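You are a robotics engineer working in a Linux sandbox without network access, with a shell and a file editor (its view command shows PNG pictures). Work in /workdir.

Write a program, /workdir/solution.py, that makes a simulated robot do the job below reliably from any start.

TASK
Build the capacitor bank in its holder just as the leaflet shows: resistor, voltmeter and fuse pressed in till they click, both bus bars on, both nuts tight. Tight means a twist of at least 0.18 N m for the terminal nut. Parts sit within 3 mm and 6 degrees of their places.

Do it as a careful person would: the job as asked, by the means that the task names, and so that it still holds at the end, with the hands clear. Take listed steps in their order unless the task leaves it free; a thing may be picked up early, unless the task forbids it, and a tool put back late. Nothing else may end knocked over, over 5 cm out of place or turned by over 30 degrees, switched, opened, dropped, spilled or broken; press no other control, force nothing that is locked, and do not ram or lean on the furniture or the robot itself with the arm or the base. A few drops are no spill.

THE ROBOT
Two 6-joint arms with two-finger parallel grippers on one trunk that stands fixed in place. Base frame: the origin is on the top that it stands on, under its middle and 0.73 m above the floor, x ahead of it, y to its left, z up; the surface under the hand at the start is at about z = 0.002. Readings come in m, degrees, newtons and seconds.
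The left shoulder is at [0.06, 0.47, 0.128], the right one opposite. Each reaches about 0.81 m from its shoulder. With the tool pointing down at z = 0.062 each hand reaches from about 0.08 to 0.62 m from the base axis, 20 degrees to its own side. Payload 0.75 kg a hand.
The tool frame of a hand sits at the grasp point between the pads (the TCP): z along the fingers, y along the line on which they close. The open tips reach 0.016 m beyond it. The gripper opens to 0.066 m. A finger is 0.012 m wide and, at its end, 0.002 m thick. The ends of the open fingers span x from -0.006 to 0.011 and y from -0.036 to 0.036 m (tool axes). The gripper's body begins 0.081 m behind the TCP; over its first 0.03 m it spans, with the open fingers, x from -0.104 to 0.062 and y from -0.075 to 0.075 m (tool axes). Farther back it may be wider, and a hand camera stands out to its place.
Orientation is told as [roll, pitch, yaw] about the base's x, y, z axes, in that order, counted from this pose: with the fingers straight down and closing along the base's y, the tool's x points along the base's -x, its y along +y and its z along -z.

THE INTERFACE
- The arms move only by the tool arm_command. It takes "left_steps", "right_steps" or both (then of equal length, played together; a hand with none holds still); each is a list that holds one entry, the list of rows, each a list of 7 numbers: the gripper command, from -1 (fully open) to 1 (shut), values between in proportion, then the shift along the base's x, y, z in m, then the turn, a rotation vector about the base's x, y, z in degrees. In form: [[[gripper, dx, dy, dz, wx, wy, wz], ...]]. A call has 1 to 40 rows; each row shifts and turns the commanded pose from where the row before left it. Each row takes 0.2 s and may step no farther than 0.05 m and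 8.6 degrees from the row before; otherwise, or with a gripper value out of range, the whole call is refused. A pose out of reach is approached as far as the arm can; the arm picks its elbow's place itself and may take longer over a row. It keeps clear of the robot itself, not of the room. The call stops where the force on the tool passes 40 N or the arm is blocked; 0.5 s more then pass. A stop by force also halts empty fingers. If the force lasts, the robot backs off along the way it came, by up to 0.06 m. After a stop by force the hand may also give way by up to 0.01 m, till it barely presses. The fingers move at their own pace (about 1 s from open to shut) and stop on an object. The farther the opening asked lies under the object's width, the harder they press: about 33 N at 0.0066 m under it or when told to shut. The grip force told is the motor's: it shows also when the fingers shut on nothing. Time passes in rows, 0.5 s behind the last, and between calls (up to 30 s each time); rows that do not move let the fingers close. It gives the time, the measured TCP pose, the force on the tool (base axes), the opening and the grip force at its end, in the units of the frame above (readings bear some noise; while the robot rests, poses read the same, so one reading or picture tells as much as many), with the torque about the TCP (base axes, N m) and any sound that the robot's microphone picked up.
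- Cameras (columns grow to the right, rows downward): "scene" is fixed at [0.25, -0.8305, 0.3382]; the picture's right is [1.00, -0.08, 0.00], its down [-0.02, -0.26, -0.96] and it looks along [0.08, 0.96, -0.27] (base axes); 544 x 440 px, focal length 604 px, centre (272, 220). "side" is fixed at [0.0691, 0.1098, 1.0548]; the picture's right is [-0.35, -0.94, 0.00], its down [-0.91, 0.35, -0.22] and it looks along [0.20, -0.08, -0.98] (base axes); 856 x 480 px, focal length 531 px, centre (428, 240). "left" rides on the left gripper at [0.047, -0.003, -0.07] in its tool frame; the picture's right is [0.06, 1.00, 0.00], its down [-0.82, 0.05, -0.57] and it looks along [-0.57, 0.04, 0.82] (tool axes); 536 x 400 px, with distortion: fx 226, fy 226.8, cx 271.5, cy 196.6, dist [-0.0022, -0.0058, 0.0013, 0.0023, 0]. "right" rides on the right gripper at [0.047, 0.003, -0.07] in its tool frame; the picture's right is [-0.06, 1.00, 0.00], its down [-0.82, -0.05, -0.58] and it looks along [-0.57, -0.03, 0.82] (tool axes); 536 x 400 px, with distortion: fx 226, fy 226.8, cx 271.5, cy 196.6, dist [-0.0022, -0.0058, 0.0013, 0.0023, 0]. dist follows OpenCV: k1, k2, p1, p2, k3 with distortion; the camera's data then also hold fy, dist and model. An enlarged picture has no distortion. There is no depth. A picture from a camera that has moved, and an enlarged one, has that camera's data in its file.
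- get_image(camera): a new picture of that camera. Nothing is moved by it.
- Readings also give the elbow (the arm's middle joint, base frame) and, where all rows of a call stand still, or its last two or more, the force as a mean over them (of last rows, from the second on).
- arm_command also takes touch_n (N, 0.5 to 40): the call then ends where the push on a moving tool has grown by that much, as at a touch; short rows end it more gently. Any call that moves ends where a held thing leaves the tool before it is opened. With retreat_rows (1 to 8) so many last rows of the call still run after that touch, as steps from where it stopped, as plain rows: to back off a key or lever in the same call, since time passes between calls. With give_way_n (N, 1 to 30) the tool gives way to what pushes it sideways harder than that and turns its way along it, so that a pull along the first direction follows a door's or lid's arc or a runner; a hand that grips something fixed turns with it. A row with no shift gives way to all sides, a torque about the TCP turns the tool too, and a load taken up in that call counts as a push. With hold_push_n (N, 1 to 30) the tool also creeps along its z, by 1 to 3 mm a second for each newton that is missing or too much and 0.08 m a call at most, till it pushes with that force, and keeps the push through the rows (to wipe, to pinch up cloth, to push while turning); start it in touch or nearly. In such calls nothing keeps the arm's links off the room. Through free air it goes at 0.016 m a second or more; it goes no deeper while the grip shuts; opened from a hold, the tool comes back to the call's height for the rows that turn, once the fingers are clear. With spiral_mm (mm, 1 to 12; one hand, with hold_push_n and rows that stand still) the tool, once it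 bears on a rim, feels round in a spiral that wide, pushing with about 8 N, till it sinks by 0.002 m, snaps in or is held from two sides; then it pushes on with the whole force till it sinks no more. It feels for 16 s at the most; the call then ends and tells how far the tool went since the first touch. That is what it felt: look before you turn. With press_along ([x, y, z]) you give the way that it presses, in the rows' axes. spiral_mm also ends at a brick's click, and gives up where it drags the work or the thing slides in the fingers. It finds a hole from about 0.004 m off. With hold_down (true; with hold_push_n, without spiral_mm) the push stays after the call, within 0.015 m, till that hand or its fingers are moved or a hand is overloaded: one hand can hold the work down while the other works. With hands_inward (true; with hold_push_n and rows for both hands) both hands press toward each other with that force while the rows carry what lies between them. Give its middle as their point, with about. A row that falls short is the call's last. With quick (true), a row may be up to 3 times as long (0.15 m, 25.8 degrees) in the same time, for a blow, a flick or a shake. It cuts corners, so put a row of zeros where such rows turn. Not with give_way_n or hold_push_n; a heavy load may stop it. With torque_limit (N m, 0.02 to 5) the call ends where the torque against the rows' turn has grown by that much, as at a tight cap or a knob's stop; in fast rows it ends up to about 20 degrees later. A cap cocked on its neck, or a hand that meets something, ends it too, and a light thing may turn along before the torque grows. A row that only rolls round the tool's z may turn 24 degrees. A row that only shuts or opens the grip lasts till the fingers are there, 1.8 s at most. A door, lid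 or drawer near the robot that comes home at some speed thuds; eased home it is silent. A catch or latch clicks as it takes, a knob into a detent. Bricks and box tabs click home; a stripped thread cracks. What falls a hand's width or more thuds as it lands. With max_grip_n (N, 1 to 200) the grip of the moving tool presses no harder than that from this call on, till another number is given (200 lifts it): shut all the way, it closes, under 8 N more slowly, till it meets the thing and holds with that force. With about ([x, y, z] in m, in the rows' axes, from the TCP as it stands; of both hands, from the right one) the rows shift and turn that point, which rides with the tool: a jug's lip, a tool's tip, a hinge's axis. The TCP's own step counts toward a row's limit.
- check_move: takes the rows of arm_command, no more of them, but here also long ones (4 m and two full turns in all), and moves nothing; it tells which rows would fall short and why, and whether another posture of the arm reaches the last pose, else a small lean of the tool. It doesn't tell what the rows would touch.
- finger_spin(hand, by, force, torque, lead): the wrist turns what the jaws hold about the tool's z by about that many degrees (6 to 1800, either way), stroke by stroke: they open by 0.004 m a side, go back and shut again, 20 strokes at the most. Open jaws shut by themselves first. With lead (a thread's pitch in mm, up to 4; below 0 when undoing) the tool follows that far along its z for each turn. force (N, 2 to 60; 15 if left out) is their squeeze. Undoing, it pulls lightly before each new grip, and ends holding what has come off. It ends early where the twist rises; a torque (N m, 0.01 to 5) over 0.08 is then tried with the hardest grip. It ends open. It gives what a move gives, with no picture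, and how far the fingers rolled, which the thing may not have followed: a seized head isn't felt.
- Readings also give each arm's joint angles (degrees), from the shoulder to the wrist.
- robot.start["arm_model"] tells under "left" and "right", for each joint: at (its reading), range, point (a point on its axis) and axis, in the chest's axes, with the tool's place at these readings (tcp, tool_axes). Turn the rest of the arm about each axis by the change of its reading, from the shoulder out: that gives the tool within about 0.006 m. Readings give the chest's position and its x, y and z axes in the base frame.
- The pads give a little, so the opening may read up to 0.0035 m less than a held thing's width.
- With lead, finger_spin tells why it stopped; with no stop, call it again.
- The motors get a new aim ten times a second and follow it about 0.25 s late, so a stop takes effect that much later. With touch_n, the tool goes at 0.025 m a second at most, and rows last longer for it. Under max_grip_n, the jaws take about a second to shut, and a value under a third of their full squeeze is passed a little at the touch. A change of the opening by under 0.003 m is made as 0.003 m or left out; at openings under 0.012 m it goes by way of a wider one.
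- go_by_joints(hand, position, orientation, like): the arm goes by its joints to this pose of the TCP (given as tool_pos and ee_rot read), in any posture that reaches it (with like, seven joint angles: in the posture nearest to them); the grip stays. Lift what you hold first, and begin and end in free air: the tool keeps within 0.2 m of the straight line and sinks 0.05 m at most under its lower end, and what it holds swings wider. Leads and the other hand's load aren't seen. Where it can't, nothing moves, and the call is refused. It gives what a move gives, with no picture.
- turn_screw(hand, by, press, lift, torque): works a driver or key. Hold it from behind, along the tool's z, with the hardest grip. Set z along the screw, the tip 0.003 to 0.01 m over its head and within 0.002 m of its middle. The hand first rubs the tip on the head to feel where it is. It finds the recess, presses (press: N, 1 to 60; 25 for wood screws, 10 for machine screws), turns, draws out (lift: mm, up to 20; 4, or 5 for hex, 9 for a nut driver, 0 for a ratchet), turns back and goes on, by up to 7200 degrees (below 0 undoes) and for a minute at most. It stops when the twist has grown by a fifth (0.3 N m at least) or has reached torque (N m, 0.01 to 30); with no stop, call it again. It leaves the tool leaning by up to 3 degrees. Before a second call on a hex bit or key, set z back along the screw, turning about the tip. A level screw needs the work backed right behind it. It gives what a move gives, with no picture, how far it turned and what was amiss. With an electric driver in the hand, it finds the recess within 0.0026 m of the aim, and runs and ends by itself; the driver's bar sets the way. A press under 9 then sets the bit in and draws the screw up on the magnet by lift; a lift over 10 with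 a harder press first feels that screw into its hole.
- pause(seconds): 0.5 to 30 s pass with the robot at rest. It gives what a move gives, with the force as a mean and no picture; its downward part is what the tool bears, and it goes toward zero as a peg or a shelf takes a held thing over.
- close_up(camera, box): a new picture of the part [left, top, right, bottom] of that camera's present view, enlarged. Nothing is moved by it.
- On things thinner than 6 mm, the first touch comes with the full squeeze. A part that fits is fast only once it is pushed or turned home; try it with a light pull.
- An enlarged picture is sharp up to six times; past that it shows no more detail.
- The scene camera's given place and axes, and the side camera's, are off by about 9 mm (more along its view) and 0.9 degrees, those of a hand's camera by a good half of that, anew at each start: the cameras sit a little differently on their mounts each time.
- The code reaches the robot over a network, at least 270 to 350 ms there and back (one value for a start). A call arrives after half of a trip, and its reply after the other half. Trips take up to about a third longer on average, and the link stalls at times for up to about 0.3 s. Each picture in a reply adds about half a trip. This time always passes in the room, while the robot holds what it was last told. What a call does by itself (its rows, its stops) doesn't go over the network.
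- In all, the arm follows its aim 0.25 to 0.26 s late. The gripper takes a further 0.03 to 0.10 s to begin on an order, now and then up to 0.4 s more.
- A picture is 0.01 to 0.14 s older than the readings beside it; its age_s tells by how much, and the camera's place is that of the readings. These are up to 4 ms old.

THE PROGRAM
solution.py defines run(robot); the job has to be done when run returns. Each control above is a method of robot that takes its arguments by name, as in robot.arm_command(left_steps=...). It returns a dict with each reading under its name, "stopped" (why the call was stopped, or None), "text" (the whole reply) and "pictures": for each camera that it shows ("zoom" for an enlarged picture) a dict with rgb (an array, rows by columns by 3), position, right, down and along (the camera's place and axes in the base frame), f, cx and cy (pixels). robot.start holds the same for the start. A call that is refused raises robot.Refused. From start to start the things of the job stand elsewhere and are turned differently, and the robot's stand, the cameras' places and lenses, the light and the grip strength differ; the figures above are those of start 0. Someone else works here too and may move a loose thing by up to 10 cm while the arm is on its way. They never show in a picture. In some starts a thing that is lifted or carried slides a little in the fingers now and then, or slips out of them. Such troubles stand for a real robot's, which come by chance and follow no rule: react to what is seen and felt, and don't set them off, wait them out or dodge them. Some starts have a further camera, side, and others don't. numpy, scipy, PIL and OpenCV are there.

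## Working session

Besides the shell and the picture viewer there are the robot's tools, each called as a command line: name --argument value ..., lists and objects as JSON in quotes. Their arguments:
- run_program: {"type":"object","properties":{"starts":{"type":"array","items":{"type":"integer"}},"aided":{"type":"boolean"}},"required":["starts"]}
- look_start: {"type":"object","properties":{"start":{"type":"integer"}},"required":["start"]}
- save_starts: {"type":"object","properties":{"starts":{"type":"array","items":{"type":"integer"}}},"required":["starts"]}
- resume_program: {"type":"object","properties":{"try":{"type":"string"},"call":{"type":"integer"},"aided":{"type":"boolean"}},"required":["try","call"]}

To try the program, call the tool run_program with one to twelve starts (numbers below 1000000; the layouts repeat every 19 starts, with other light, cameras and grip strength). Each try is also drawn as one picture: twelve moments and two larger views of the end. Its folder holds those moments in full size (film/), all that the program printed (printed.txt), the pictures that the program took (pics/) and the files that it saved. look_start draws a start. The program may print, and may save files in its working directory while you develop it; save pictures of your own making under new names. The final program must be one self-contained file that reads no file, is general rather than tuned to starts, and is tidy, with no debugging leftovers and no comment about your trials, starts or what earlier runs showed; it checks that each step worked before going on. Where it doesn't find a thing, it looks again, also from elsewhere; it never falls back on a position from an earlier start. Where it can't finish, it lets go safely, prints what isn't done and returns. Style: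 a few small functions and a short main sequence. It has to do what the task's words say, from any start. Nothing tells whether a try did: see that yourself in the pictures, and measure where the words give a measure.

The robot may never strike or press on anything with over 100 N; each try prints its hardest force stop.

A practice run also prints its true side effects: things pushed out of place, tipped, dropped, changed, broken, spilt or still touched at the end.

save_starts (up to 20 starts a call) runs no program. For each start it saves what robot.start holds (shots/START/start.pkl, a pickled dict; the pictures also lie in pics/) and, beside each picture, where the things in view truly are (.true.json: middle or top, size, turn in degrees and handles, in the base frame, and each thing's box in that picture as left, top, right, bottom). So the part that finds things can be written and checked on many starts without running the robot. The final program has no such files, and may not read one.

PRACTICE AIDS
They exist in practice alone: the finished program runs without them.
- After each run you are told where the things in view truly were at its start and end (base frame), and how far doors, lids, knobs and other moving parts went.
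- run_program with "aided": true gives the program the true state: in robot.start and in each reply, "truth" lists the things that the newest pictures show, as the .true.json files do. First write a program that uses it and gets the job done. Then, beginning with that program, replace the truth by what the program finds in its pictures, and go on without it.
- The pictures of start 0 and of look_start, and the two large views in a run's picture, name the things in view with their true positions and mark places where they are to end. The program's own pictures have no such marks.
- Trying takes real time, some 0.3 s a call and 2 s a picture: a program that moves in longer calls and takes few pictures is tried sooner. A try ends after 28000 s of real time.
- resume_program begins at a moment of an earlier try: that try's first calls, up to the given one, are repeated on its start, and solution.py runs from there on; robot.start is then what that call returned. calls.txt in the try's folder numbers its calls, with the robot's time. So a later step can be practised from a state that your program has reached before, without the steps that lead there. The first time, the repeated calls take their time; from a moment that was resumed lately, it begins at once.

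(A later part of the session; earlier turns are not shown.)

```bash
cd /workdir; for d in runs/02[4-7]_*; do echo "== $d"; grep -h -E "TROUBLE|INDUCED|left the tool|thud" $d/log.txt | grep -v 'stops so far' | cut -c1-230; done | head -150
```

```text
== runs/024_start100
== runs/024_start101
[227  469.4] TROUBLE Lost('the fuse did not stay where it was put') hand [ 175.8 -107.2   56.7] opening 0.0275 truth (array([154., -92.,   9.]), [(-121.0, 90)])
[597 1152.7] TROUBLE Lost('the black bar is not where it was') hand [215.1 117.4 123.7] opening 0.0281 truth (array([235., 127.,  16.]), [(-150.0, 0)])
[607 1179.6] TROUBLE Lost('the black bar is not where it was') hand [214.  115.4  73.5] opening 0.028 truth (array([235., 127.,  16.]), [(-150.0, 0)])
[617 1205.1] TROUBLE Lost('the black bar is not where it was') hand [214.7 115.6  72.8] opening 0.028 truth (array([235., 127.,  16.]), [(-150.0, 0)])
[627 1230.9] TROUBLE Lost('the black bar is not where it was') hand [213.7 115.8  71.6] opening 0.028 truth (array([235., 127.,  16.]), [(-150.0, 0)])
[637 1256.5] TROUBLE Lost('the black bar is not where it was') hand [213.3 115.7  75.5] opening 0.028 truth (array([235., 127.,  16.]), [(-150.0, 0)])
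[647 1282.2] TROUBLE Lost('the black bar is not where it was') hand [211.3 116.1  73.4] opening 0.028 truth (array([235., 127.,  16.]), [(-150.0, 0)])
[657 1307.7] TROUBLE Lost('the black bar is not where it was') hand [212.6 116.5  71.2] opening 0.028 truth (array([235., 127.,  16.]), [(-150.0, 0)])
[667 1333.4] TROUBLE Lost('the black bar is not where it was') hand [214.6 114.1  74.5] opening 0.028 truth (array([235., 127.,  16.]), [(-150.0, 0)])
[677 1359.2] TROUBLE Lost('the black bar is not where it was') hand [212.9 116.   72.3] opening 0.028 truth (array([235., 127.,  16.]), [(-150.0, 0)])
[687 1384.8] TROUBLE Lost('the black bar is not where it was') hand [214.8 116.5  72.3] opening 0.028 truth (array([235., 127.,  16.]), [(-150.0, 0)])
[697 1410.5] TROUBLE Lost('the black bar is not where it was') hand [215.5 116.9  72.3] opening 0.028 truth (array([235., 127.,  16.]), [(-150.0, 0)])
[707 1436.1] TROUBLE Lost('the black bar is not where it was') hand [213.8 117.5  72.4] opening 0.028 truth (array([235., 127.,  16.]), [(-150.0, 0)])
[717 1461.9] TROUBLE Lost('the black bar is not where it was') hand [216.3 116.8  72.8] opening 0.028 truth (array([235., 127.,  16.]), [(-150.0, 0)])
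== runs/024_start102
[408  760.4] TROUBLE Trouble('the black bar does not sit in its place') hand [353.3 100.1 147.9] opening 0.0222 truth (array([355.,  88.,  91.]), [(89.0, 24)])
[418  775.0]    * arm_command stopped in row 5 (left hand): the held thing left the tool; the commanded pose is now the measured one stopped in row 5 (left hand): the held thing left the tool; the commanded pose is now the measure
[418  775.0] TROUBLE Lost('the black bar slipped out of the fingers') hand [352.5 112.4 122.9] opening 0.0 truth (array([362.,  88.,  87.]), [(90.0, 0)])
== runs/024_start103
[106  272.8] TROUBLE Lost('the resistor is not where it was') hand [265.4  39.1  50.8] opening 0.066 truth (array([213., 114.,  10.]), [(103.0, 90)])
[281  574.4] TROUBLE Lost('the fuse did not stay where it was put') hand [256.8 -91.7  68.8] opening 0.0285 truth (array([ 254., -127.,   18.]), [(124.0, 0)])
[364  711.5]    * arm_command stopped in row 4 (left hand): the held thing left the tool; the commanded pose is now the measured one stopped in row 4 (left hand): the held thing left the tool; the commanded pose is now the measure
[364  711.5] TROUBLE Trouble('the hand met something on its way') hand [409.8 259.6 154. ] opening 0.0 truth (array([424., 311.,  20.]), [(171.0, 90)])
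== runs/024_start104
[254  526.0] TROUBLE Lost('the fingers missed the fuse') hand [ 246.8 -113.7   42.7] opening 0.0 truth (array([ 239., -102.,   11.]), [(-121.0, 90)])
[278  578.6] TROUBLE Lost('the fingers missed the fuse') hand [ 245.1 -114.9   46.9] opening 0.0 truth (array([ 239., -102.,   11.]), [(-121.0, 90)])
[302  627.5] TROUBLE Lost('the fingers missed the fuse') hand [ 247.1 -113.4   44.2] opening 0.0 truth (array([ 239., -102.,   11.]), [(-121.0, 90)])
[326  679.5] TROUBLE Lost('the fingers missed the fuse') hand [ 246.1 -114.7   46.5] opening 0.0 truth (array([ 239., -102.,   11.]), [(-121.0, 90)])
[350  732.7] TROUBLE Lost('the fingers missed the fuse') hand [ 245.7 -114.5   46.5] opening 0.0 truth (array([ 239., -102.,   11.]), [(-121.0, 90)])
[374  784.2] TROUBLE Lost('the fingers missed the fuse') hand [ 247.3 -114.3   45.4] opening 0.0 truth (array([ 239., -102.,   11.]), [(-121.0, 90)])
[398  836.5] TROUBLE Lost('the fingers missed the fuse') hand [ 246.  -113.9   46.4] opening 0.0 truth (array([ 239., -102.,   11.]), [(-121.0, 90)])
[422  888.9] TROUBLE Lost('the fingers missed the fuse') hand [ 245.6 -114.9   47.1] opening 0.0 truth (array([ 239., -102.,   11.]), [(-121.0, 90)])
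[446  941.7] TROUBLE Lost('the fingers missed the fuse') hand [ 247.2 -114.7   46.5] opening 0.0 truth (array([ 239., -102.,   11.]), [(-121.0, 90)])
[689 1334.4] TROUBLE Trouble('the black bar does not sit in its place') hand [356.2  10.6 147.6] opening 0.0221 truth (array([362., -13.,  87.]), [(90.0, 0)])
[796 1485.7] TROUBLE Lost('the nut slipped out of the fingers') hand [ 376.1 -176.5  127.9] opening 0.0 truth (array([ 382., -175.,   91.]), [(-98.0, 0)])
[951 1791.8] TROUBLE Trouble('the nut has turned in the fingers') hand [ 380.  -172.5  121.2] opening 0.026 truth (array([ 382., -175.,   91.]), [(-101.0, 0)])
[996 1857.3] TROUBLE Trouble('the nut has turned in the fingers') hand [ 379.  -172.8  120.6] opening 0.026 truth (array([ 382., -175.,   91.]), [(-102.0, 0)])
[1039 1919.7] TROUBLE Trouble('the nut has turned in the fingers') hand [ 379.4 -174.5  119.5] opening 0.026 truth (array([ 382., -175.,   91.]), [(-102.0, 0)])
[1160 2077.4] TROUBLE Trouble('the nut does not go into its place') hand [ 376.1 -174.7  116.5] opening 0.026 truth (array([ 382., -175.,   91.]), [(-107.0, 0)])
[1203 2139.3] TROUBLE Trouble('the nut is not seen in the hand') hand [ 378.4 -174.4  121.3] opening 0.026 truth (array([ 382., -175.,   91.]), [(-108.0, 0)])
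[1248 2205.1] TROUBLE Trouble('the nut has turned in the fingers') hand [ 378.8 -171.8  121.1] opening 0.026 truth (array([ 382., -175.,   91.]), [(-109.0, 0)])
[1293 2270.6] TROUBLE Trouble('the nut has turned in the fingers') hand [ 379.8 -173.4  119.5] opening 0.026 truth (array([ 382., -175.,   91.]), [(-110.0, 0)])
[1338 2336.1] TROUBLE Trouble('the nut has turned in the fingers') hand [ 378.7 -173.5  117.6] opening 0.026 truth (array([ 382., -175.,   91.]), [(-110.0, 0)])
[1382 2400.8] TROUBLE Trouble('the nut is not seen in the hand') hand [ 376.7 -174.7  120.3] opening 0.026 truth (array([ 382., -175.,   91.]), [(-110.0, 0)])
[1428 2467.2] TROUBLE Trouble('the nut is not seen in the hand') hand [ 379.3 -172.1  119.5] opening 0.026 truth (array([ 382., -175.,   91.]), [(-111.0, 0)])
[1472 2531.9] TROUBLE Trouble('the nut has turned in the fingers') hand [ 378.8 -173.8  117.2] opening 0.026 truth (array([ 382., -175.,   91.]), [(-112.0, 0)])
[1516 2595.9] TROUBLE Trouble('the nut is not seen in the hand') hand [ 379.1 -173.8  118.3] opening 0.026 truth (array([ 382., -175.,   91.]), [(-112.0, 0)])
== runs/024_start105
[322  623.8] TROUBLE Lost('the can is not where it was') hand [148.5 241.9 124.4] opening 0.0559 truth (array([117., 330.,  35.]), [(8.0, 0)])
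[505  912.1] TROUBLE Trouble('the red bar does not sit in its place') hand [375.6  14.6 146.1] opening 0.0222 truth (array([383.,  33.,  87.]), [(-90.0, 0)])
[593 1026.0] TROUBLE Trouble('the red bar does not go into its place') hand [380.6   0.9 112. ] opening 0.0131 truth (array([383.,  27.,  96.]), [(-90.0, 1)])
[639 1087.7] TROUBLE Trouble('the red bar does not sit in its place') hand [378.3  13.9 150.2] opening 0.0222 truth (array([383.,  32.,  87.]), [(-90.0, 0)])
== runs/024_start106
[240  515.5] TROUBLE Lost('the fuse did not stay where it was put') hand [ 185.  -149.1   65.6] opening 0.0276 truth (array([ 180., -139.,    9.]), [(-120.0, 90)])
[297  628.8] TROUBLE Lost('the fuse did not stay where it was put') hand [245.3 -70.4  71.8] opening 0.0276 truth (array([ 180., -139.,    9.]), [(-120.0, 90)])
[401  869.8] TROUBLE Lost('the fuse is not where it was') hand [250.5 -86.1 122.7] opening 0.0339 truth (array([ 180., -139.,    9.]), [(-120.0, 90)])
[436  941.7] TROUBLE Trouble('the fuse is not seen in the hand') hand [ 316.3 -126.9  142.3] opening 0.0168 truth (array([ 180., -139.,    9.]), [(-120.0, 90)])
[463  985.1] TROUBLE Trouble('the fuse is not seen in the hand') hand [ 316.9 -125.3  143.6] opening 0.0168 truth (array([ 180., -139.,    9.]), [(-120.0, 90)])
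[489 1026.4] TROUBLE Trouble('the fuse is not seen in the hand') hand [ 316.5 -126.3  143.5] opening 0.0168 truth (array([ 180., -139.,    9.]), [(-120.0, 90)])
[516 1069.1] TROUBLE Trouble('the fuse is not seen in the hand') hand [ 317.1 -125.   144.5] opening 0.0168 truth (array([ 180., -139.,    9.]), [(-120.0, 90)])
[542 1110.7] TROUBLE Trouble('the fuse is not seen in the hand') hand [ 314.6 -125.6  142.8] opening 0.0168 truth (array([ 180., -139.,    9.]), [(-120.0, 90)])
[568 1152.1] TROUBLE Trouble('the fuse is not seen in the hand') hand [ 315.7 -125.3  143.6] opening 0.0168 truth (array([ 180., -139.,    9.]), [(-120.0, 90)])
[593 1192.4] TROUBLE Trouble('the fuse is not seen in the hand') hand [ 317.5 -126.8  142.6] opening 0.0168 truth (array([ 180., -139.,    9.]), [(-120.0, 90)])
[618 1232.6] TROUBLE Trouble('the fuse is not seen in the hand') hand [ 317.4 -126.   144. ] opening 0.0168 truth (array([ 180., -139.,    9.]), [(-120.0, 90)])
[643 1272.6] TROUBLE Trouble('the fuse is not seen in the hand') hand [ 316.7 -127.3  143.4] opening 0.0168 truth (array([ 180., -139.,    9.]), [(-120.0, 90)])
[669 1314.1] TROUBLE Trouble('the fuse is not seen in the hand') hand [ 316.9 -126.3  140.7] opening 0.0168 truth (array([ 180., -139.,    9.]), [(-120.0, 90)])
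[694 1354.3] TROUBLE Trouble('the fuse is not seen in the hand') hand [ 316.8 -125.5  143. ] opening 0.0168 truth (array([ 180., -139.,    9.]), [(-120.0, 90)])
== runs/024_start107
[378  726.5] TROUBLE Lost('the can is not where it was') hand [243.3  13.5 123.3] opening 0.0554 truth (array([197.,  59.,  37.]), [(1.0, 4)])
[788 1569.4] TROUBLE Trouble('the nut does not get tight') hand [351.3 195.7  90.9] opening 0.0262 truth (array([362., 195.,  85.]), [(179.0, 0)])
[801 1591.6]    * arm_command stopped in row 3 (left hand): the held thing left the tool; the commanded pose is now the measured one stopped in row 3 (left hand): the held thing left the tool; the commanded pose is now the measure
[801 1591.6] TROUBLE Trouble('the hand met something on its way') hand [350.2 194.9 146.5] opening 0.0 truth (array([362., 195.,  85.]), [(179.0, 0)])
== runs/024_start108
[110  267.3] TROUBLE Lost('the resistor is not where it was') hand [222.3  97.8  72.5] opening 0.0309 truth (array([197.,  60.,  12.]), [(-151.0, 3)])
[447  803.2] TROUBLE Trouble('the red bar does not sit in its place') hand [377.3   1.5 145.1] opening 0.0222 truth (array([382.,  34.,  87.]), [(-90.0, 0)])
[488  863.2] TROUBLE Trouble('the red bar does not sit in its place') hand [377.8   4.2 137. ] opening 0.0222 truth (array([383.,  33.,  87.]), [(-90.0, 0)])
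== runs/024_start109
[162  401.3] TROUBLE Lost('the resistor is not where it was') hand [470.2 114.4  68.3] opening 0.0381 truth (array([477., 184.,  10.]), [(63.0, 90)])
[287  607.5] TROUBLE Lost('the fuse is not where it was') hand [ 257.8 -284.1   64.5] opening 0.0337 truth (array([ 87., -51.,   9.]), [(163.0, 90)])
[297  635.0] TROUBLE Lost('the fuse is not where it was') hand [ 258.9 -283.1   57. ] opening 0.0337 truth (array([ 87., -51.,   9.]), [(163.0, 90)])
[307  662.7] TROUBLE Lost('the fuse is not where it was') hand [ 258.1 -283.3   55.9] opening 0.0337 truth (array([ 87., -51.,   9.]), [(163.0, 90)])
[317  690.6] TROUBLE Lost('the fuse is not where it was') hand [ 259.  -283.1   57.1] opening 0.0337 truth (array([ 87., -51.,   9.]), [(163.0, 90)])
[327  718.4] TROUBLE Lost('the fuse is not where it was') hand [ 258.5 -283.1   60.7] opening 0.0337 truth (array([ 87., -51.,   9.]), [(163.0, 90)])
[337  746.4] TROUBLE Lost('the fuse is not where it was') hand [ 258.8 -284.2   57. ] opening 0.0337 truth (array([ 87., -51.,   9.]), [(163.0, 90)])
[347  774.2] TROUBLE Lost('the fuse is not where it was') hand [ 258.6 -281.5   61.8] opening 0.0337 truth (array([ 87., -51.,   9.]), [(163.0, 90)])
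[359  805.9] TROUBLE Lost('the fuse is not where it was') hand [ 259.1 -283.5   58.3] opening 0.0337 truth (array([ 87., -51.,   9.]), [(163.0, 90)])
[369  833.8] TROUBLE Lost('the fuse is not where it was') hand [ 257.9 -282.9   61.1] opening 0.0337 truth (array([ 87., -51.,   9.]), [(163.0, 90)])
[379  861.6] TROUBLE Lost('the fuse is not where it was') hand [ 258.7 -283.    57.2] opening 0.0337 truth (array([ 87., -51.,   9.]), [(163.0, 90)])
[387  887.6] TROUBLE Lost('the fuse is not where it was') hand [ 257.1 -259.3  121.9] opening 0.0337 truth (array([ 87., -51.,   9.]), [(163.0, 90)])
[397  915.5] TROUBLE Lost('the fuse is not where it was') hand [ 259.2 -283.2   62.5] opening 0.0337 truth (array([ 87., -51.,   9.]), [(163.0, 90)])
[409  947.0] TROUBLE Lost('the fuse is not where it was') hand [ 258.3 -282.3   60. ] opening 0.0337 truth (array([ 87., -51.,   9.]), [(163.0, 90)])
[419  974.7] TROUBLE Lost('the fuse is not where it was') hand [ 258.9 -282.8   57.5] opening 0.0337 truth (array([ 87., -51.,   9.]), [(163.0, 90)])
== runs/025_start110
[349  733.4] TROUBLE Lost('the can is not where it was') hand [228.8 128.7 126.7] opening 0.056 truth (array([290., 171.,  37.]), [(25.0, 0)])
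== runs/025_start111
[142  386.0] TROUBLE Lost('the resistor is not where it was') hand [182.9  69.5  58.8] opening 0.0378 truth (array([90., 61.,  8.]), [(-153.0, 90)])
== runs/025_start112
[472  903.6] TROUBLE Lost('the red bar is not where it was') hand [ 275.1 -138.9  126.8] opening 0.0276 truth (array([ 234., -172.,   16.]), [(-78.0, 0)])
== runs/025_start113
== runs/025_start114
== runs/025_start115
== runs/025_start116
== runs/025_start117
[276  580.5] TROUBLE Lost('the can is not where it was') hand [378.9 207.8 124.9] opening 0.056 truth (array([411., 287.,  37.]), [(103.0, 0)])
== runs/025_start118
== runs/025_start119
[244  521.5] TROUBLE Lost('the fuse is not where it was') hand [252.4  41.   84.2] opening 0.0327 truth (array([184.,  62.,   9.]), [(74.0, 90)])
== runs/026_start110
== runs/027_start120
[119  303.9] INDUCED DROP resistor 0.78 [217.    4.5 129.1]
[119  303.9] TROUBLE Trouble('induced drop') hand [217.    4.5 129.1] opening 0.0 truth (array([221.,   5.,  13.]), [(-127.0, 0)])
[229  519.5] INDUCED DROP fuse 0.87 [ 223.1 -101.2  116.8]
[229  519.5] TROUBLE Trouble('induced drop') hand [ 223.1 -101.2  116.8] opening 0.0 truth (array([191.,   9.,   9.]), [(-120.0, 90)])
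[382  803.0] INDUCED DROP can 0.36 [472.3  42.9 135.4]
[382  803.0] TROUBLE Trouble('induced drop') hand [472.3  42.9 135.4] opening 0.0 truth (array([369.,  41.,  45.]), [(-91.0, 0)])
[401  851.7] TROUBLE Trouble('the can is not seen in the hand') hand [131.6 200.3  70.3] opening 0.0388 truth (array([126., 199.,  35.]), [(97.0, 0)])
[437  924.3] TROUBLE Trouble('the can has moved') hand [151.9 202.1 126.4] opening 0.0558 truth (array([128., 197.,  35.]), [(99.0, 0)])
== runs/027_start121
[183  435.5] TROUBLE Lost('the voltmeter is not where it was') hand [ 316.4 -238.8   74.6] opening 0.0418 truth (array([ 390., -227.,   14.]), [(-73.0, 0)])
[334  716.6] INDUCED DROP can 0.13 [421.7 315.2  96.2]
[334  716.6] TROUBLE Trouble('induced drop') hand [421.7 315.2  96.2] opening 0.0 truth (array([377., 351.,  22.]), [(67.0, 90)])
[427  890.1] TROUBLE Lost('the fingers missed the can') hand [391.9 336.6  24.5] opening 0.0452 truth (array([375., 349.,  22.]), [(65.0, 90)])
== runs/027_start122
[ 94  256.3] INDUCED DROP resistor 0.77 [230.4  13.  124.8]
[ 94  256.3] TROUBLE Trouble('induced drop') hand [230.4  13.  124.8] opening 0.0 truth (array([179., -42.,   8.]), [(97.0, 90)])
[263  584.0]    * arm_command None heard: thud
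[264  585.5] INDUCED DROP fuse 0.88 [306. -47. 145.]
[264  585.5] TROUBLE Trouble('induced drop') hand [306. -47. 145.] opening 0.0 truth (array([ 276., -159.,   11.]), [(128.0, 90)])
[645 1248.5] TROUBLE Trouble('the nut has turned in the fingers') hand [383.6 -75.6 121.3] opening 0.0262 truth (array([383., -74., 108.]), [(115.0, 2)])
[775 1534.5]    * arm_command None heard: thud
[776 1536.1] INDUCED DROP nut 0.54 [219.8 -74.3 132.4]
[776 1536.1] TROUBLE Trouble('induced drop') hand [219.8 -74.3 132.4] opening 0.0 truth (array([ 181., -207.,    9.]), [(163.0, 180)])
== runs/027_start123
[457  875.1] INDUCED DROP can 0.33 [223.8 351.8 127. ]
[457  875.1] TROUBLE Trouble('induced drop') hand [223.8 351.8 127. ] opening 0.0 truth (array([234., 360.,  37.]), [(138.0, 0)])
== runs/027_start124
[208  445.1]    * arm_command None heard: thud
[209  446.5] INDUCED DROP fuse 0.47 [ 264.6 -262.8  122.4]
[209  446.5] TROUBLE Trouble('induced drop') hand [ 264.6 -262.8  122.4] opening 0.0 truth (array([ 281., -265.,   11.]), [(1.0, 90)])
[650 1257.3] INDUCED DROP nut 0.37 [457.3 124.3 106.9]
[650 1257.3] TROUBLE Trouble('induced drop') hand [457.3 124.3 106.9] opening 0.0 truth (array([458., 125.,  11.]), [(126.0, 0)])
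== runs/027_start125
[175  396.8]    * arm_command None heard: thud
[176  398.4] INDUCED DROP voltmeter 0.47 [ 371.6 -255.8  128.9]
[176  398.4] TROUBLE Trouble('induced drop') hand [ 371.6 -255.8  128.9] opening 0.0 truth (array([ 368., -248.,   14.]), [(-134.0, 0)])
[253  540.2] INDUCED DROP fuse 0.33 [ 192.8 -148.2  101.4]
[253  540.2] TROUBLE Trouble('induced drop') hand [ 192.8 -148.2  101.4] opening 0.0 truth (array([ 254., -181.,   11.]), [(-120.0, 90)])
[368  748.4] INDUCED DROP can 0.32 [340.4 249.8 127.8]
```

```bash
cd /workdir; for d in runs/027_start12[5-9] runs/027_start130; do echo "== $d"; grep -h -E "TROUBLE|INDUCED|left the tool|thud" $d/log.txt | grep -v 'stops so far' | cut -c1-200; done | head -80; for d in runs/02[4-7]_*; do awk -v d=$d '/held \[/{s=$0; sub(/.*held \[/,"",s); sub(/\].*/,"",s); n=split(s,a," "); if (a[1]>4||a[1]<-4||a[3]>4||a[3]<-4||a[5]>8||a[5]<-8) print d,$0}' $d/log.txt; done | cut -c1-140 | head -80
```

```text
== runs/027_start125
[175  396.8]    * arm_command None heard: thud
[176  398.4] INDUCED DROP voltmeter 0.47 [ 371.6 -255.8  128.9]
[176  398.4] TROUBLE Trouble('induced drop') hand [ 371.6 -255.8  128.9] opening 0.0 truth (array([ 368., -248.,   14.]), [(-134.0, 0)])
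[253  540.2] INDUCED DROP fuse 0.33 [ 192.8 -148.2  101.4]
[253  540.2] TROUBLE Trouble('induced drop') hand [ 192.8 -148.2  101.4] opening 0.0 truth (array([ 254., -181.,   11.]), [(-120.0, 90)])
[368  748.4] INDUCED DROP can 0.32 [340.4 249.8 127.8]
[368  748.4] TROUBLE Trouble('induced drop') hand [340.4 249.8 127.8] opening 0.0 truth (array([271., 280.,  21.]), [(-90.0, 90)])
== runs/027_start126
[164  382.9] TROUBLE Lost('the voltmeter is not where it was') hand [445.6  70.9  74.1] opening 0.0418 truth (array([466., 152.,  14.]), [(97.0, 0)])
[188  428.1]    * arm_command None heard: thud
[189  429.8] INDUCED DROP voltmeter 0.38 [456.6 148.  116.1]
[189  429.8] TROUBLE Trouble('induced drop') hand [456.6 148.  116.1] opening 0.0 truth (array([467., 152.,  14.]), [(98.0, 0)])
[199  454.6] TROUBLE Refused('row 1 steps farther than a row can; nothing moved') hand [453.  152.1 112. ] opening 0.0661 truth (array([467., 152.,  14.]), [(98.0, 0)])
[365  746.0]    * arm_command stopped in row 5 (left hand): the held thing left the tool; the commanded pose is now the measured one stopped in row 5 (left hand): the held thing left the tool; the com
[365  746.0] TROUBLE Trouble('the left hand was stopped on its way') hand [385.1 319.1 167.7] opening 0.0 truth (array([315., 434.,  20.]), [(-166.0, 90)])
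[420  856.2]    * arm_command stopped in row 5 (left hand): the held thing left the tool; the commanded pose is now the measured one stopped in row 5 (left hand): the held thing left the tool; the com
[420  856.2] TROUBLE Trouble('the left hand was stopped on its way') hand [302.8 442.1  59.4] opening 0.0 truth (array([314., 432.,  20.]), [(-172.0, 90)])
[551 1162.1] TROUBLE Trouble("something is in the hand's way") hand [225.7  21.3  60.3] opening 0.0387 truth (array([369., 141.,  45.]), [(-90.0, 0)])
== runs/027_start127
[243  522.9] INDUCED DROP fuse 0.9 [284.9 -39.7 138.1]
[243  522.9] TROUBLE Trouble('induced drop') hand [284.9 -39.7 138.1] opening 0.0 truth (array([250., -16.,  14.]), [(37.0, 90)])
== runs/027_start128
[183  401.3] INDUCED DROP voltmeter 0.37 [ 482.6 -179.5  114.7]
[183  401.3] TROUBLE Trouble('induced drop') hand [ 482.6 -179.5  114.7] opening 0.0 truth (array([ 488., -174.,   14.]), [(-86.0, 0)])
[299  604.4] INDUCED DROP can 0.35 [447.1 257.9 135.5]
[299  604.4] TROUBLE Trouble('induced drop') hand [447.1 257.9 135.5] opening 0.0 truth (array([448., 262.,  37.]), [(-70.0, 0)])
[349  691.9] TROUBLE Trouble('the can is not seen in the hand') hand [325.1 367.5  76.5] opening 0.0388 truth (array([329., 374.,  38.]), [(-100.0, 1)])
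[589 1078.3] INDUCED DROP nut 0.38 [ 424.5 -176.8  111.1]
[589 1078.3] TROUBLE Trouble('induced drop') hand [ 424.5 -176.8  111.1] opening 0.0 truth (array([ 373., -162.,   11.]), [(-140.0, 180)])
[742 1397.7] TROUBLE Lost('the nut is not where it was') hand [159.9 -98.2  64. ] opening 0.038 truth (array([161., -98.,  14.]), [(-60.0, 90)])
== runs/027_start130
[ 93  256.1]    * arm_command None heard: thud
[ 94  257.8] INDUCED DROP resistor 0.73 [157.1  79.6 125. ]
[ 94  257.8] TROUBLE Trouble('induced drop') hand [157.1  79.6 125. ] opening 0.0 truth (array([147.,  77.,   8.]), [(151.0, 90)])
[239  528.6] INDUCED DROP fuse 0.63 [ 499.8 -198.1  126.2]
[239  528.6] TROUBLE Trouble('induced drop') hand [ 499.8 -198.1  126.2] opening 0.0 truth (array([ 550., -204.,    9.]), [(54.0, 90)])
[407  797.4] TROUBLE Trouble('the fuse does not go into its place') hand [316.1 -29.4  40.1] opening 0.0168 truth (array([314., -26.,  36.]), [(90.0, 5)])
[560 1011.5] TROUBLE Trouble('the fuse does not go into its place') hand [322.2 -24.7  40.9] opening 0.0165 truth (array([315., -26.,  27.]), [(153.0, 6)])
[679 1222.2] TROUBLE Lost('the can is not where it was') hand [461.5 416.  125.3] opening 0.0557 truth (array([516., 460.,  35.]), [(-75.0, 0)])
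[1044 1917.3] INDUCED DROP nut 0.6 [ 296.9 -126.7  132. ]
[1044 1917.3] TROUBLE Trouble('induced drop') hand [ 296.9 -126.7  132. ] opening 0.0 truth (array([ 296., -131.,   11.]), [(-32.0, 0)])
runs/024_start103 [263  545.9] held [-3.7 -0.3  6.5  2.   2.1  1.5] 0.0165
runs/024_start103 [265  552.2] held [-6.2  0.3 10.5  2.4  3.1  1.1] 0.0165
runs/024_start104 [905 1724.5] held [-1.3 -0.1 -4.6 -0.1 -0.3 -0.1] 0.026
runs/024_start104 [907 1729.1] held [-1.4 -0.1 -4.4  0.5 -1.  -0.3] 0.026
runs/024_start104 [951 1791.8] held [ 0.9 -0.1 -5.3  0.1 -9.8  1.1] 0.026
runs/024_start104 [996 1857.3] held [  1.2   0.1  -5.3   0.5 -10.5  -0.3] 0.026
runs/024_start104 [1039 1919.7] held [  1.8  -0.   -5.3   0.2 -11.2   1.4] 0.026
runs/024_start104 [1085 1986.0] held [-1.5 -0.4 -6.2 -0.9  0.8  0.5] 0.026
runs/024_start104 [1101 2005.2] held [-1.2 -0.2 -6.5 -0.2 -0.2  0.2] 0.026
runs/024_start104 [1117 2025.0] held [-1.2 -0.2 -6.5 -0.2 -0.2  0.2] 0.026
runs/024_start104 [1132 2042.7] held [-2.   0.3 -7.   1.7  2.9  0.1] 0.026
runs/024_start104 [1148 2062.4] held [-1.6  0.2 -7.1  1.3  1.6 -0.1] 0.026
runs/024_start104 [1248 2205.1] held [  1.8   0.1  -5.1   0.9 -10.5  -0.2] 0.026
runs/024_start104 [1293 2270.6] held [  1.5  -0.   -5.6   0.6 -10.2  -0.1] 0.026
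runs/024_start104 [1338 2336.1] held [ 1.3 -0.  -5.1  0.4 -9.8 -0.2] 0.026
runs/024_start104 [1472 2531.9] held [  1.2  -0.   -5.7   0.6 -10.3   0.5] 0.026
runs/024_start105 [618 1060.4] held [-1.7  0.2  4.4  0.8  1.  -0.3] 0.0131
runs/024_start105 [620 1062.7] held [-1.5  0.5  4.9  1.3  0.3 -0.3] 0.0131
runs/024_start105 [623 1066.5] held [-1.7  0.5  5.1  1.4  0.6 -0.4] 0.0131
runs/024_start105 [650 1102.2] held [-2.2  0.2  4.4  0.7  0.5 -0.4] 0.0131
runs/024_start105 [652 1104.4] held [-2.1  0.6  4.9  1.4 -0.1 -0.5] 0.0131
runs/024_start105 [655 1108.0] held [-2.2  0.5  5.1  1.4  0.1 -0.5] 0.0131
runs/024_start106 [281  604.4] held [-2.  -0.   6.1  0.8 14.2 -0.3] 0.0168
runs/024_start106 [283  609.5] held [-1.9  0.1  6.   0.9 14.2 -0.4] 0.0168
runs/024_start107 [800 1589.0] held [-2.8  0.2  8.6  1.6 -2.3  0.1] 0.0258
runs/024_start108 [243  495.7] held [-1.4  0.2 -1.6  0.8 12.3  0. ] 0.0165
runs/024_start108 [460  826.9] held [-1.6  1.3  4.6  2.5  1.  -0.3] 0.0132
runs/024_start108 [462  829.2] held [-3.3  1.6  5.1  2.6  2.1 -0.6] 0.0132
runs/024_start108 [465  833.0] held [-3.5  1.3  4.3  2.6  2.7 -0.6] 0.0132
runs/024_start108 [502  886.3] held [-0.8  1.8 10.4  2.8  7.1 -1.6] 0.0132
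runs/024_start108 [505  890.0] held [-0.9  2.  10.4  3.3  7.  -1.8] 0.0132
runs/024_start108 [519  907.6] held [-0.1  2.6  8.   6.3  7.8 -1.4] 0.0132
runs/024_start108 [533  925.4] held [ 0.1  2.6  7.7  6.3  8.3 -1.5] 0.0132
runs/025_start113 [193  441.3] held [-0.8 -0.2  4.8 -0.2  0.8  0.1] 0.0248
runs/025_start113 [196  445.5] held [-0.9 -0.3  6.4 -0.9  1.4  0.3] 0.0248
runs/025_start119 [288  629.6] held [ 0.9  0.1  4.3  0.9 -2.8  0.8] 0.0165
runs/025_start119 [291  633.7] held [ 0.9 -0.   4.3  0.6 -2.7  0.6] 0.0165
runs/027_start121 [261  599.7] held [-2.4 -0.2  4.1 -0.1 -4.1 -0.1] 0.0165
runs/027_start121 [264  604.0] held [-2.4 -0.3  4.2 -0.3 -4.3 -0.3] 0.0165
runs/027_start125 [250  535.3] held [-0.7 -0.2  4.4 -0.1 -1.9 -0. ] 0.0164
runs/027_start125 [304  650.3] held [-1.  -0.1  5.   0.3 -1.1  0.3] 0.0165
runs/027_start126 [144  349.8] held [-0.9 -0.   4.9  0.2 -0.   0.1] 0.0139
runs/027_start126 [147  353.9] held [-0.8 -0.2  4.6 -0.9  0.5 -0.1] 0.0139
runs/027_start128 [263  550.1] held [-0.9 -0.2  5.4 -0.1 -3.2 -0. ] 0.0163
runs/027_start128 [266  554.1] held [-0.6 -0.2  5.1 -0.1 -3.3 -0. ] 0.0163
runs/027_start130 [323  666.4] held [-4.7  0.1 -4.7 -0.1 -4.9  0.1] 0.0168
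runs/027_start130 [345  697.1] held [-7.1  0.1 -8.8 -0.2 -4.1  0.1] 0.0168
runs/027_start130 [369  736.2] held [-7.2 -0.  -8.8  0.1 -4.1 -0.1] 0.0168
runs/027_start130 [387  766.8] held [-7.4  0.1 -8.6  0.1 -3.9 -0.3] 0.0168
runs/027_start130 [483  911.7] held [-3.  -0.5  6.4 -0.2 -0.4  0.2] 0.0165
runs/027_start130 [523  962.2] held [ 1.8 -0.1 -2.1 -0.3 -8.4  0.4] 0.0165
runs/027_start130 [543  988.1] held [  0.6   0.1  -4.    0.2 -11.9  -0.1] 0.0165
```

```bash
cd /workdir; show(){ awk -v a=$2 -v b=$3 '{n=substr($0,2,4)+0; if(n>=a&&n<=b)print}' runs/$1/log.txt | grep -v 'stops so far' | cut -c1-210; echo; }; show 024_start103 350 366; show 027_start120 388 440; show 027_start128 335 375
```

```text
[350  689.9]     opening 50 -> 49.7 force 0.0 tool moved [ 0.2 -1.1  1.6  0.1  0.1 -0. ]
[352  691.9]   fit look_at can share 0.89 moved [-1.3 -0.5  0.2 -0.3  1.5 -0. ] at [372.7  88.6  10.2]
[352  691.9] RESULT [0. 0. 0. 0. 0. 0.] (array([369.,  87.,  45.]), [(-90.0, 0)]) goal [369.5  87.7  45.3]
[352  691.9] CHECKPOINT can call 352
[352  691.9] MOVE can cost 0.1 left lean 0>0 width 40 from [412.1 263.9  39.2] to [372.1 141.8  10. ] place 0
[354  696.5]   fit look_at can share 0.95 moved [-0.4  0.  -0.1 -0.   0.3  0.1] at [409.8 262.3   3.8]
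[356  698.5]   fit look_at can share 0.93 moved [ 0.2 -0.1 -0.5  0.1 -0.1  0.1] at [409.8 262.5   3.3]
[359  703.8]     trim miss [-0.   0.   0.8] max 0.0 rot [0.1 0.2 0.1] z 39.5 lag [ 2.8 -2.3  9.6] F [ 4.6 -1.5  1.6] short 0.2
[360  705.1]     trim miss [-0.8 -0.4 -0.9] max 0.9 rot [-0.3 -0.  -0.4] z 36.3 lag [ 3.7 -2.  10.8] F [ 4.4 -3.   0.6] short -1.2
[361  706.9]     opening 0 -> 38.8 force 33.0 tool moved [0.4 0.3 0.1 0.  0.1 0. ]
[362  708.7]       TRUTH can capacitor [410. 264.  55.] 119.0 1
[363  708.7]   fit check_hold can share 0.89 moved [ 0.2  0.7 -0.3  0.1 -0.1 -0. ] at [406.  263.9  21.1]
[363  708.7] held [-0.4 -0.  -0.7  0.1  0.2 -0.3] 0.0388
[364  711.5]       TRUTH can capacitor [424. 311.  20.] 171.0 90
[364  711.5]    * arm_command stopped in row 4 (left hand): the held thing left the tool; the commanded pose is now the measured one stopped in row 4 (left hand): the held thing left the tool; the commanded pos
[364  711.5] TROUBLE Trouble('the hand met something on its way') hand [409.8 259.6 154. ] opening 0.0 truth (array([424., 311.,  20.]), [(171.0, 90)])
[365  713.3]     opening 50 -> 50.2 force 0.1 tool moved [-0.   0.1 -0.1  0.  -0.   0. ]
[366  715.4] CHECKPOINT find call 366

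[388  814.3] GLIMPSES can (0.48,0.18)
[390  818.5]   likest [0.784, 0.78, 0.778, 0.765, 0.702, 0.699]
[390  818.5]   fit examine can share 0.89 moved [ 5.7 -3.3  0.7  3.3 -4.6  0.1] at [475.2 178.7  23.7]
[390  818.5]   fit examine can share 0.87 moved [-1.2 -4.3 -1.1  1.6  9.1  0.1] at [476.  178.9  22.7]
[390  818.5]   fit examine can share 0.88 moved [-8.7 -5.   1.2  0.2  8.1 -0.2] at [513.8 131.5  22. ]
[390  818.5]   fit examine can share 0.88 moved [-0.1 -5.7  0.3 -1.  -5.9 -0.2] at [514.1 132.   21.3]
[390  818.5]   likest [0.817, 0.815, 0.815, 0.815, 0.814, 0.814]
[390  818.5]   fit examine can share 0.79 moved [-1.  -0.1  0.1 -0.3  0.6  0.2] at [475.7 179.1  22.9]
[390  818.5] EXAMINE can [498.2 146.5  23.6] -> [500.3 153.6  22.6] -135 [ 0.9 -0.5 -0.1] (array([492., 158.,  20.]), [(-142.0, 90)])
[390  818.5] MISSING []
[390  818.5] CHECKPOINT can call 390
[390  818.5] MOVE can cost 2.3 left lean -10>-10 width 40 from [132.  199.5  34.6] to [232.4  28.5   1. ] place None
[392  839.4]   fit look_at can share 1.00 moved [-0.1  0.2  0.2  0.1  0.2 -0.1] at [129.  198.3  -0.4]
[394  841.5]   fit look_at can share 0.99 moved [-0.2  0.3 -0.3  0.1  0.1 -0.1] at [128.8 198.   -0.7]
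[397  846.7]     trim miss [-1.  -0.   0.7] max 1.0 rot [ 0.9  0.5 -0.3] z 34.8 lag [ 2.1 -2.1  3.7] F [ 0.9 -2.6  3.5] short 0.1
[398  848.1]     trim miss [-0.4 -0.4  0.3] max 0.6 rot [ 0.6  0.2 -0.1] z 32.9 lag [ 2.3 -1.7  3.8] F [ 0.  -0.1  4.1] short -0.0
[399  849.9]     opening 0 -> 38.8 force 32.6 tool moved [-0.   0.2  1.2  0.  -0.1 -0.1]
[400  851.7]       TRUTH can capacitor [126. 199.  35.] 97.0 0
[401  851.7]   fit check_hold can share 0.22 moved [ -1.   -3.  -10.2  -8.3   1.7  -0.3] at [130.1 201.1  11. ]
[401  851.7] TROUBLE Trouble('the can is not seen in the hand') hand [131.6 200.3  70.3] opening 0.0388 truth (array([126., 199.,  35.]), [(97.0, 0)])
[403  857.4]       TRUTH can capacitor [128. 191.  35.] 97.0 0
[405  860.0]     trim miss [ 0.8 -6.1  3.5] max 6.4 rot [-0.3  0.1 -0.4] z 18.9 lag [-0.   3.3  0.8] F [ 2.9 -4.3 23.5] short 3.1
[406  861.5]     trim miss [ 0.7 -5.5  3.3] max 5.9 rot [-0.5 -0.  -0.2] z 18.1 lag [-0.6  7.9 -2. ] F [ 2.9 -8.9 24.2] short 2.8
[407  862.7]     trim miss [ 0.7 -5.1  2.7] max 5.5 rot [-0.5 -0.1  0. ] z 16.8 lag [-1.3 12.2 -4.1] F [  3.1 -10.6  27. ] short 2.1
[408  864.0]     trim miss [ 0.7 -3.9  1.9] max 4.5 rot [-0.4 -0.3  0.6] z 14.8 lag [-1.9 15.4 -5.2] F [  2.4 -12.5  27.2] short 1.3
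[409  865.3]       TRUTH can capacitor [128. 195.  35.] 99.0 1
[409  865.3]     trim miss [ 0.2 -1.3  1.1] max 1.6 rot [-0.3 -0.3  0.2] z 11.9 lag [-2.  16.2 -5.6] F [  4.5 -15.2  28.9] short 0.4
[410  866.8]     trim miss [-0.5  0.9  1.5] max 1.3 rot [-0.2 -0.3 -0. ] z 9.4 lag [-1.7 15.2 -6.3] F [  3.3 -12.1  30.2] short 0.7
[411  868.2]     trim miss [-0.2  1.1  0.2] max 1.7 rot [-0.8 -0.7 -0. ] z 5.3 lag [-1.7 14.4 -5.7] F [ 0.3 -8.8 30.6] short -0.7
[412  869.7]     trim miss [-0.1  1.1  0.8] max 1.9 rot [-1.  -0.9  0.1] z 3.4 lag [-1.7 13.6 -5.8] F [ 1.5 -9.5 29.5] short 0.0
[413  871.2]     trim miss [ 0.   1.3 -0.4] max 2.6 rot [-1.7 -1.2  0.3] z -0.8 lag [-1.9 12.6 -4.4] F [ 0.3 -6.9 30.5] short -1.4
[414  872.7]     trim miss [-0.   1.5  1.7] max 3.0 rot [-1.9 -1.4  0.4] z -2.7 lag [-2.  11.5 -5. ] F [ 0.2 -5.1 31.6] short 0.5
[415  874.2]     trim miss [0.1 1.6 0.3] max 3.5 rot [-2.5 -1.6  0.6] z -6.1 lag [-2.2 10.4 -4.1] F [ 0.8 -3.9 31.2] short -1.0
[416  875.7]     trim miss [0.1 1.7 1.1] max 3.9 rot [-2.9 -1.8  0.5] z -8.7 lag [-2.4  9.2 -3.8] F [ 0.8 -2.7 30.5] short -0.3
[417  877.2]     trim miss [-0.2  1.7  1.1] max 4.3 rot [-3.5 -1.8  0.7] z -11.2 lag [-2.3  8.1 -3.4] F [ 0.8 -0.9 30.6] short -0.5
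[418  878.7]     trim miss [-0.2  1.6  1.6] max 4.4 rot [-3.8 -1.6  0.7] z -12.7 lag [-2.2  7.1 -3.4] F [-0.3  1.2 32. ] short -0.1
[419  880.0]     trim miss [ 0.2  1.3 -0.1] max 4.3 rot [-3.9 -1.8  1. ] z -14.5 lag [-2.6  6.4 -1.9] F [ 1.3 -3.3 28.6] short -1.5
[420  881.3]     trim miss [ 0.2  1.2 -0.2] max 4.4 rot [-4.  -1.7  1.1] z -14.6 lag [-2.8  5.7 -0.5] F [ 2.  -1.7 27.7] short -1.3
[421  882.6]     trim miss [ 0.1  1.2 -0.2] max 4.3 rot [-4.  -1.7  1. ] z -14.6 lag [-2.9  4.9  0.8] F [-0.1  0.6 23.9] short -1.3
[422  883.9]     trim miss [-0.1  1.3 -0.2] max 4.1 rot [-3.8 -1.6  0.8] z -14.5 lag [-2.9  4.1  2.1] F [-0.6  2.  17. ] short -1.3
[423  885.1]     trim miss [-0.8  2.3 -0.2] max 5.0 rot [-3.6 -1.4  0.7] z -14.4 lag [-2.2  2.3  3.3] F [ 0.3  0.5 11.8] short -1.2
[424  886.4]     trim miss [-1.   2.6 -0.3] max 5.3 rot [-3.4 -1.3  0.6] z -14.4 lag [-1.4  0.4  4.7] F [0.7 1.  9.8] short -1.3
[425  887.7]     trim miss [-1.   2.6 -0.3] max 5.2 rot [-3.3 -1.3  0.5] z -14.4 lag [-0.6 -1.6  6. ] F [-1.1  3.3 10.8] short -1.3
[426  889.0]     trim miss [-1.1  2.5 -0.4] max 4.9 rot [-3.  -1.1  0.5] z -14.3 lag [ 0.3 -3.4  7.4] F [-1.6  5.6 10.2] short -1.4
[427  890.3]     trim miss [-1.2  2.5 -0.5] max 4.7 rot [-2.8 -1.   0.4] z -14.3 lag [ 1.2 -5.2  8.8] F [-2.1  8.3  8.9] short -1.3
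[428  891.5]     trim miss [-1.2  2.3 -0.5] max 4.5 rot [-2.7 -1.   0.5] z -14.3 lag [ 2.1 -6.9 10.1] F [-1.7  9.5 10. ] short -1.3
[429  892.8]     trim miss [-0.9  1.3 -0.4] max 3.5 rot [-2.7 -1.   0.5] z -14.2 lag [ 2.7 -7.5 11.3] F [-2.2  7.8  2.3] short -1.1
[430  894.1]     trim miss [-0.1 -0.2 -0.3] max 2.0 rot [-2.6 -1.   0.4] z -14.1 lag [ 2.7 -6.9 12.3] F [-2.9  7.1 -0.7] short -1.0
[431  895.4]     trim miss [-0.  -0.4 -0.2] max 2.2 rot [-2.6 -1.   0.4] z -14.0 lag [ 2.6 -6.4 13.1] F [-3.3  6.5 -0.2] short -0.8
[432  896.7]     trim miss [0.5 0.3 0.5] max 1.8 rot [-2.  -1.1  0.6] z -13.2 lag [ 2.1 -6.5 13.2] F [-1.7  7.4 -0.7] short -0.1
[433  897.8]   pushed False [  2.  -12.7]
[434  900.1]     opening 50 -> 49.8 force 0.0 tool moved [-0.1 -0.1 -0.1 -0.  -0.  -0. ]
[435  902.2] CHECKPOINT can call 435
[435  902.2] MOVE can cost 2.4 left lean 19>20 width 40 from [132.4 199.1  21.8] to [ 245. -103.    1.] place None
[437  924.3]   fit look_at can share 0.60 moved [ 1.2  5.   8.  -0.8  0.4 -5. ] at [125.  196.8  -5.5]
[437  924.3] TROUBLE Trouble('the can has moved') hand [151.9 202.1 126.4] opening 0.0558 truth (array([128., 197.,  35.]), [(99.0, 0)])
[437  924.3] CHECKPOINT can call 437
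[437  924.3] MOVE can cost 2.6 left lean -19>-20 width 40 from [127.4 197.5  29.8] to [232.  40.   1.] place None
[439  947.1]   fit look_at can share 1.00 moved [ 0.8 -1.2  4.6  0.8  0.2 -1.5] at [126.1 197.8  -0.9]

[335  664.8]   pushed False [ 0.5 -0.4]
[336  666.2]     opening 50 -> 49.8 force 0.1 tool moved [-0.   0.1 -0.1  0.  -0.   0. ]
[339  670.9]   fit place_seen holder share 0.81 moved [ 0.3 -0.3 -0.1  0.3  0.  -0.1] at [362.6  57.6   9.9]
[339  670.9]   fit look_into can share 0.95 moved [ 0.3 -0.5 -0.2 -0.4  0.3 -0.4] at [362.1  84.3   9.7]
[339  670.9]   fit look_into can share 0.52 moved [-6.6  1.7 -0.7  0.3  0.7  4. ] at [364.2  91.3  19. ]
[339  670.9] INTO can [ 0.3 -0.5 -0.2 -0.7  0.3 -0.4] foot 0.2 (array([369.,  87.,  45.]), [(-90.0, 0)])
[339  670.9] RESULT [ 0.5 -0.1 -0.4  0.6 -0.4 -0.2] (array([369.,  87.,  45.]), [(-90.0, 0)]) goal [359.8  85.   45.3]
[339  670.9] CHECKPOINT can call 339
[339  670.9] MOVE can cost 0.2 left lean -1>0 width 40 from [326.  370.4  38.8] to [362.6 139.   10. ] place 0
[341  681.0]   fit look_at can share 0.94 moved [-0.  -0.2 -0.5  0.1  0.2  0.5] at [329.  370.1   3.1]
[343  683.0]   fit look_at can share 0.96 moved [-0.1  0.3 -0.3  0.1  0.2  0.2] at [329.4 370.2   2.8]
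[346  688.0]     trim miss [-0.5  0.2  0.4] max 0.5 rot [ 0.7  0.7 -0. ] z 38.1 lag [ 3.1 -1.3  4.7] F [ 3.2 -0.2  2.6] short -0.2
[347  689.6]     opening 0 -> 38.8 force 33.0 tool moved [-0.4 -0.3  0.3  0.1 -0.1  0. ]
[348  691.9]       TRUTH can capacitor [329. 374.  38.] -100.0 1
[349  691.9]   fit check_hold can share 0.23 moved [-0.1  0.6  0.7  0.4  0.6 -0.2] at [325.  371.6  25.3]
[349  691.9] TROUBLE Trouble('the can is not seen in the hand') hand [325.1 367.5  76.5] opening 0.0388 truth (array([329., 374.,  38.]), [(-100.0, 1)])
[352  698.4]       TRUTH can capacitor [336. 372.  38.] -99.0 1
[353  699.8]     trim miss [ 3.7 -0.7  3.4] max 4.0 rot [0.1 0.2 0.3] z 23.2 lag [-2.1 -0.4  0.9] F [ 0.1  0.4 24.1] short 3.0
[354  701.0]     trim miss [ 3.8 -0.7  2.6] max 4.0 rot [-0.2 -0.2 -0. ] z 21.8 lag [-5.3  0.2 -1.3] F [ 2.  -1.7 25.4] short 2.1
[355  702.2]     trim miss [ 3.6 -0.6  2.6] max 4.1 rot [-0.4 -0.6 -0. ] z 20.2 lag [-8.4  0.7 -3.3] F [ 3.7 -0.5 26.5] short 2.0
[356  703.5]     trim miss [ 3.5 -1.2  2.4] max 4.4 rot [-0.8 -0.8 -0. ] z 18.5 lag [-11.5   1.9  -5.1] F [ 8.7 -1.4 30.5] short 1.7
[357  704.7]     trim miss [ 3.4 -0.6  3. ] max 4.2 rot [-0.8 -1.  -0. ] z 17.4 lag [-14.5   2.4  -7.3] F [12.1 -3.6 30.4] short 2.2
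[358  705.9]     trim miss [ 3.3 -1.   1.7] max 4.6 rot [-1.1 -1.5 -0. ] z 14.7 lag [-17.4   3.4  -8.2] F [14.1 -3.9 32.4] short 0.9
[359  707.1]     trim miss [ 3.1 -1.   3.1] max 4.6 rot [-1.1 -1.8 -0. ] z 13.7 lag [-20.2   4.4 -10.3] F [17.  -4.6 33.7] short 2.1
[360  708.3]     trim miss [ 2.8 -0.5  3.1] max 4.4 rot [-1.4 -2.  -0.2] z 12.6 lag [ 3.2 -1.2  5.2] F [-4.4  0.1  0.8] short 2.1
[361  709.5]     trim miss [ 2.8 -0.5  4. ] max 4.4 rot [-1.4 -2.  -0.2] z 12.6 lag [ 0.7 -0.7  2.2] F [ 2.2 -1.   8.5] short 3.0
[362  711.0]     opening 50 -> 49.8 force 0.0 tool moved [-0.2 -0.4  1.6 -0.1 -0.1 -0.1]
[363  713.0] CHECKPOINT find call 363
[367  720.1] GLIMPSES can (0.33,0.37) (0.33,0.37)
[369  724.7]   likest [0.593, 0.531, 0.518, 0.494, 0.485, 0.485]
[369  724.7]   fit examine can share 0.97 moved [ 0.5 -1.4  2.   0.1  0.3  3.7] at [331.2 369.8   3. ]
[369  724.7]   fit examine can share 0.97 moved [ 0.7  0.   2.   0.   0.3 19. ] at [331.2 369.8   3. ]
[369  724.7]   fit examine can share 0.95 moved [ 0.  -0.6  2.2  0.   0.4 -9. ] at [330.9 369.9   3.2]
[369  724.7]   fit examine can share 0.91 moved [ 0.1  1.   2.  -0.1 -0.3  2.9] at [331.2 369.8   3. ]
[369  724.7]   likest [0.671, 0.621, 0.576, 0.575, 0.555, 0.531]
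[369  724.7]   fit examine can share 0.99 moved [-0.1 -0.1  0.1  0.1  0.4  0.5] at [331.1 369.9   3.1]
[369  724.7] EXAMINE can [327.2 369.1  36.2] -> [328.1 370.2  38.3] -101 [-0.  0.  1.] (array([335., 372.,  37.]), [(-100.0, 0)])
[369  724.7] MISSING []
[369  724.7] CHECKPOINT can call 369
[369  724.7] MOVE can cost 0.2 left lean 0>0 width 40 from [328.1 370.2  38.3] to [362.6 139.   10. ] place 0
[371  734.6]   fit look_at can share 0.92 moved [ 0.   0.4 -0.5  0.2  0.   1.2] at [331.5 369.8   2.6]
[373  736.7]   fit look_at can share 0.95 moved [-0.1  0.3 -0.   0.1  0.1  0.1] at [331.8 369.8   2.6]
```

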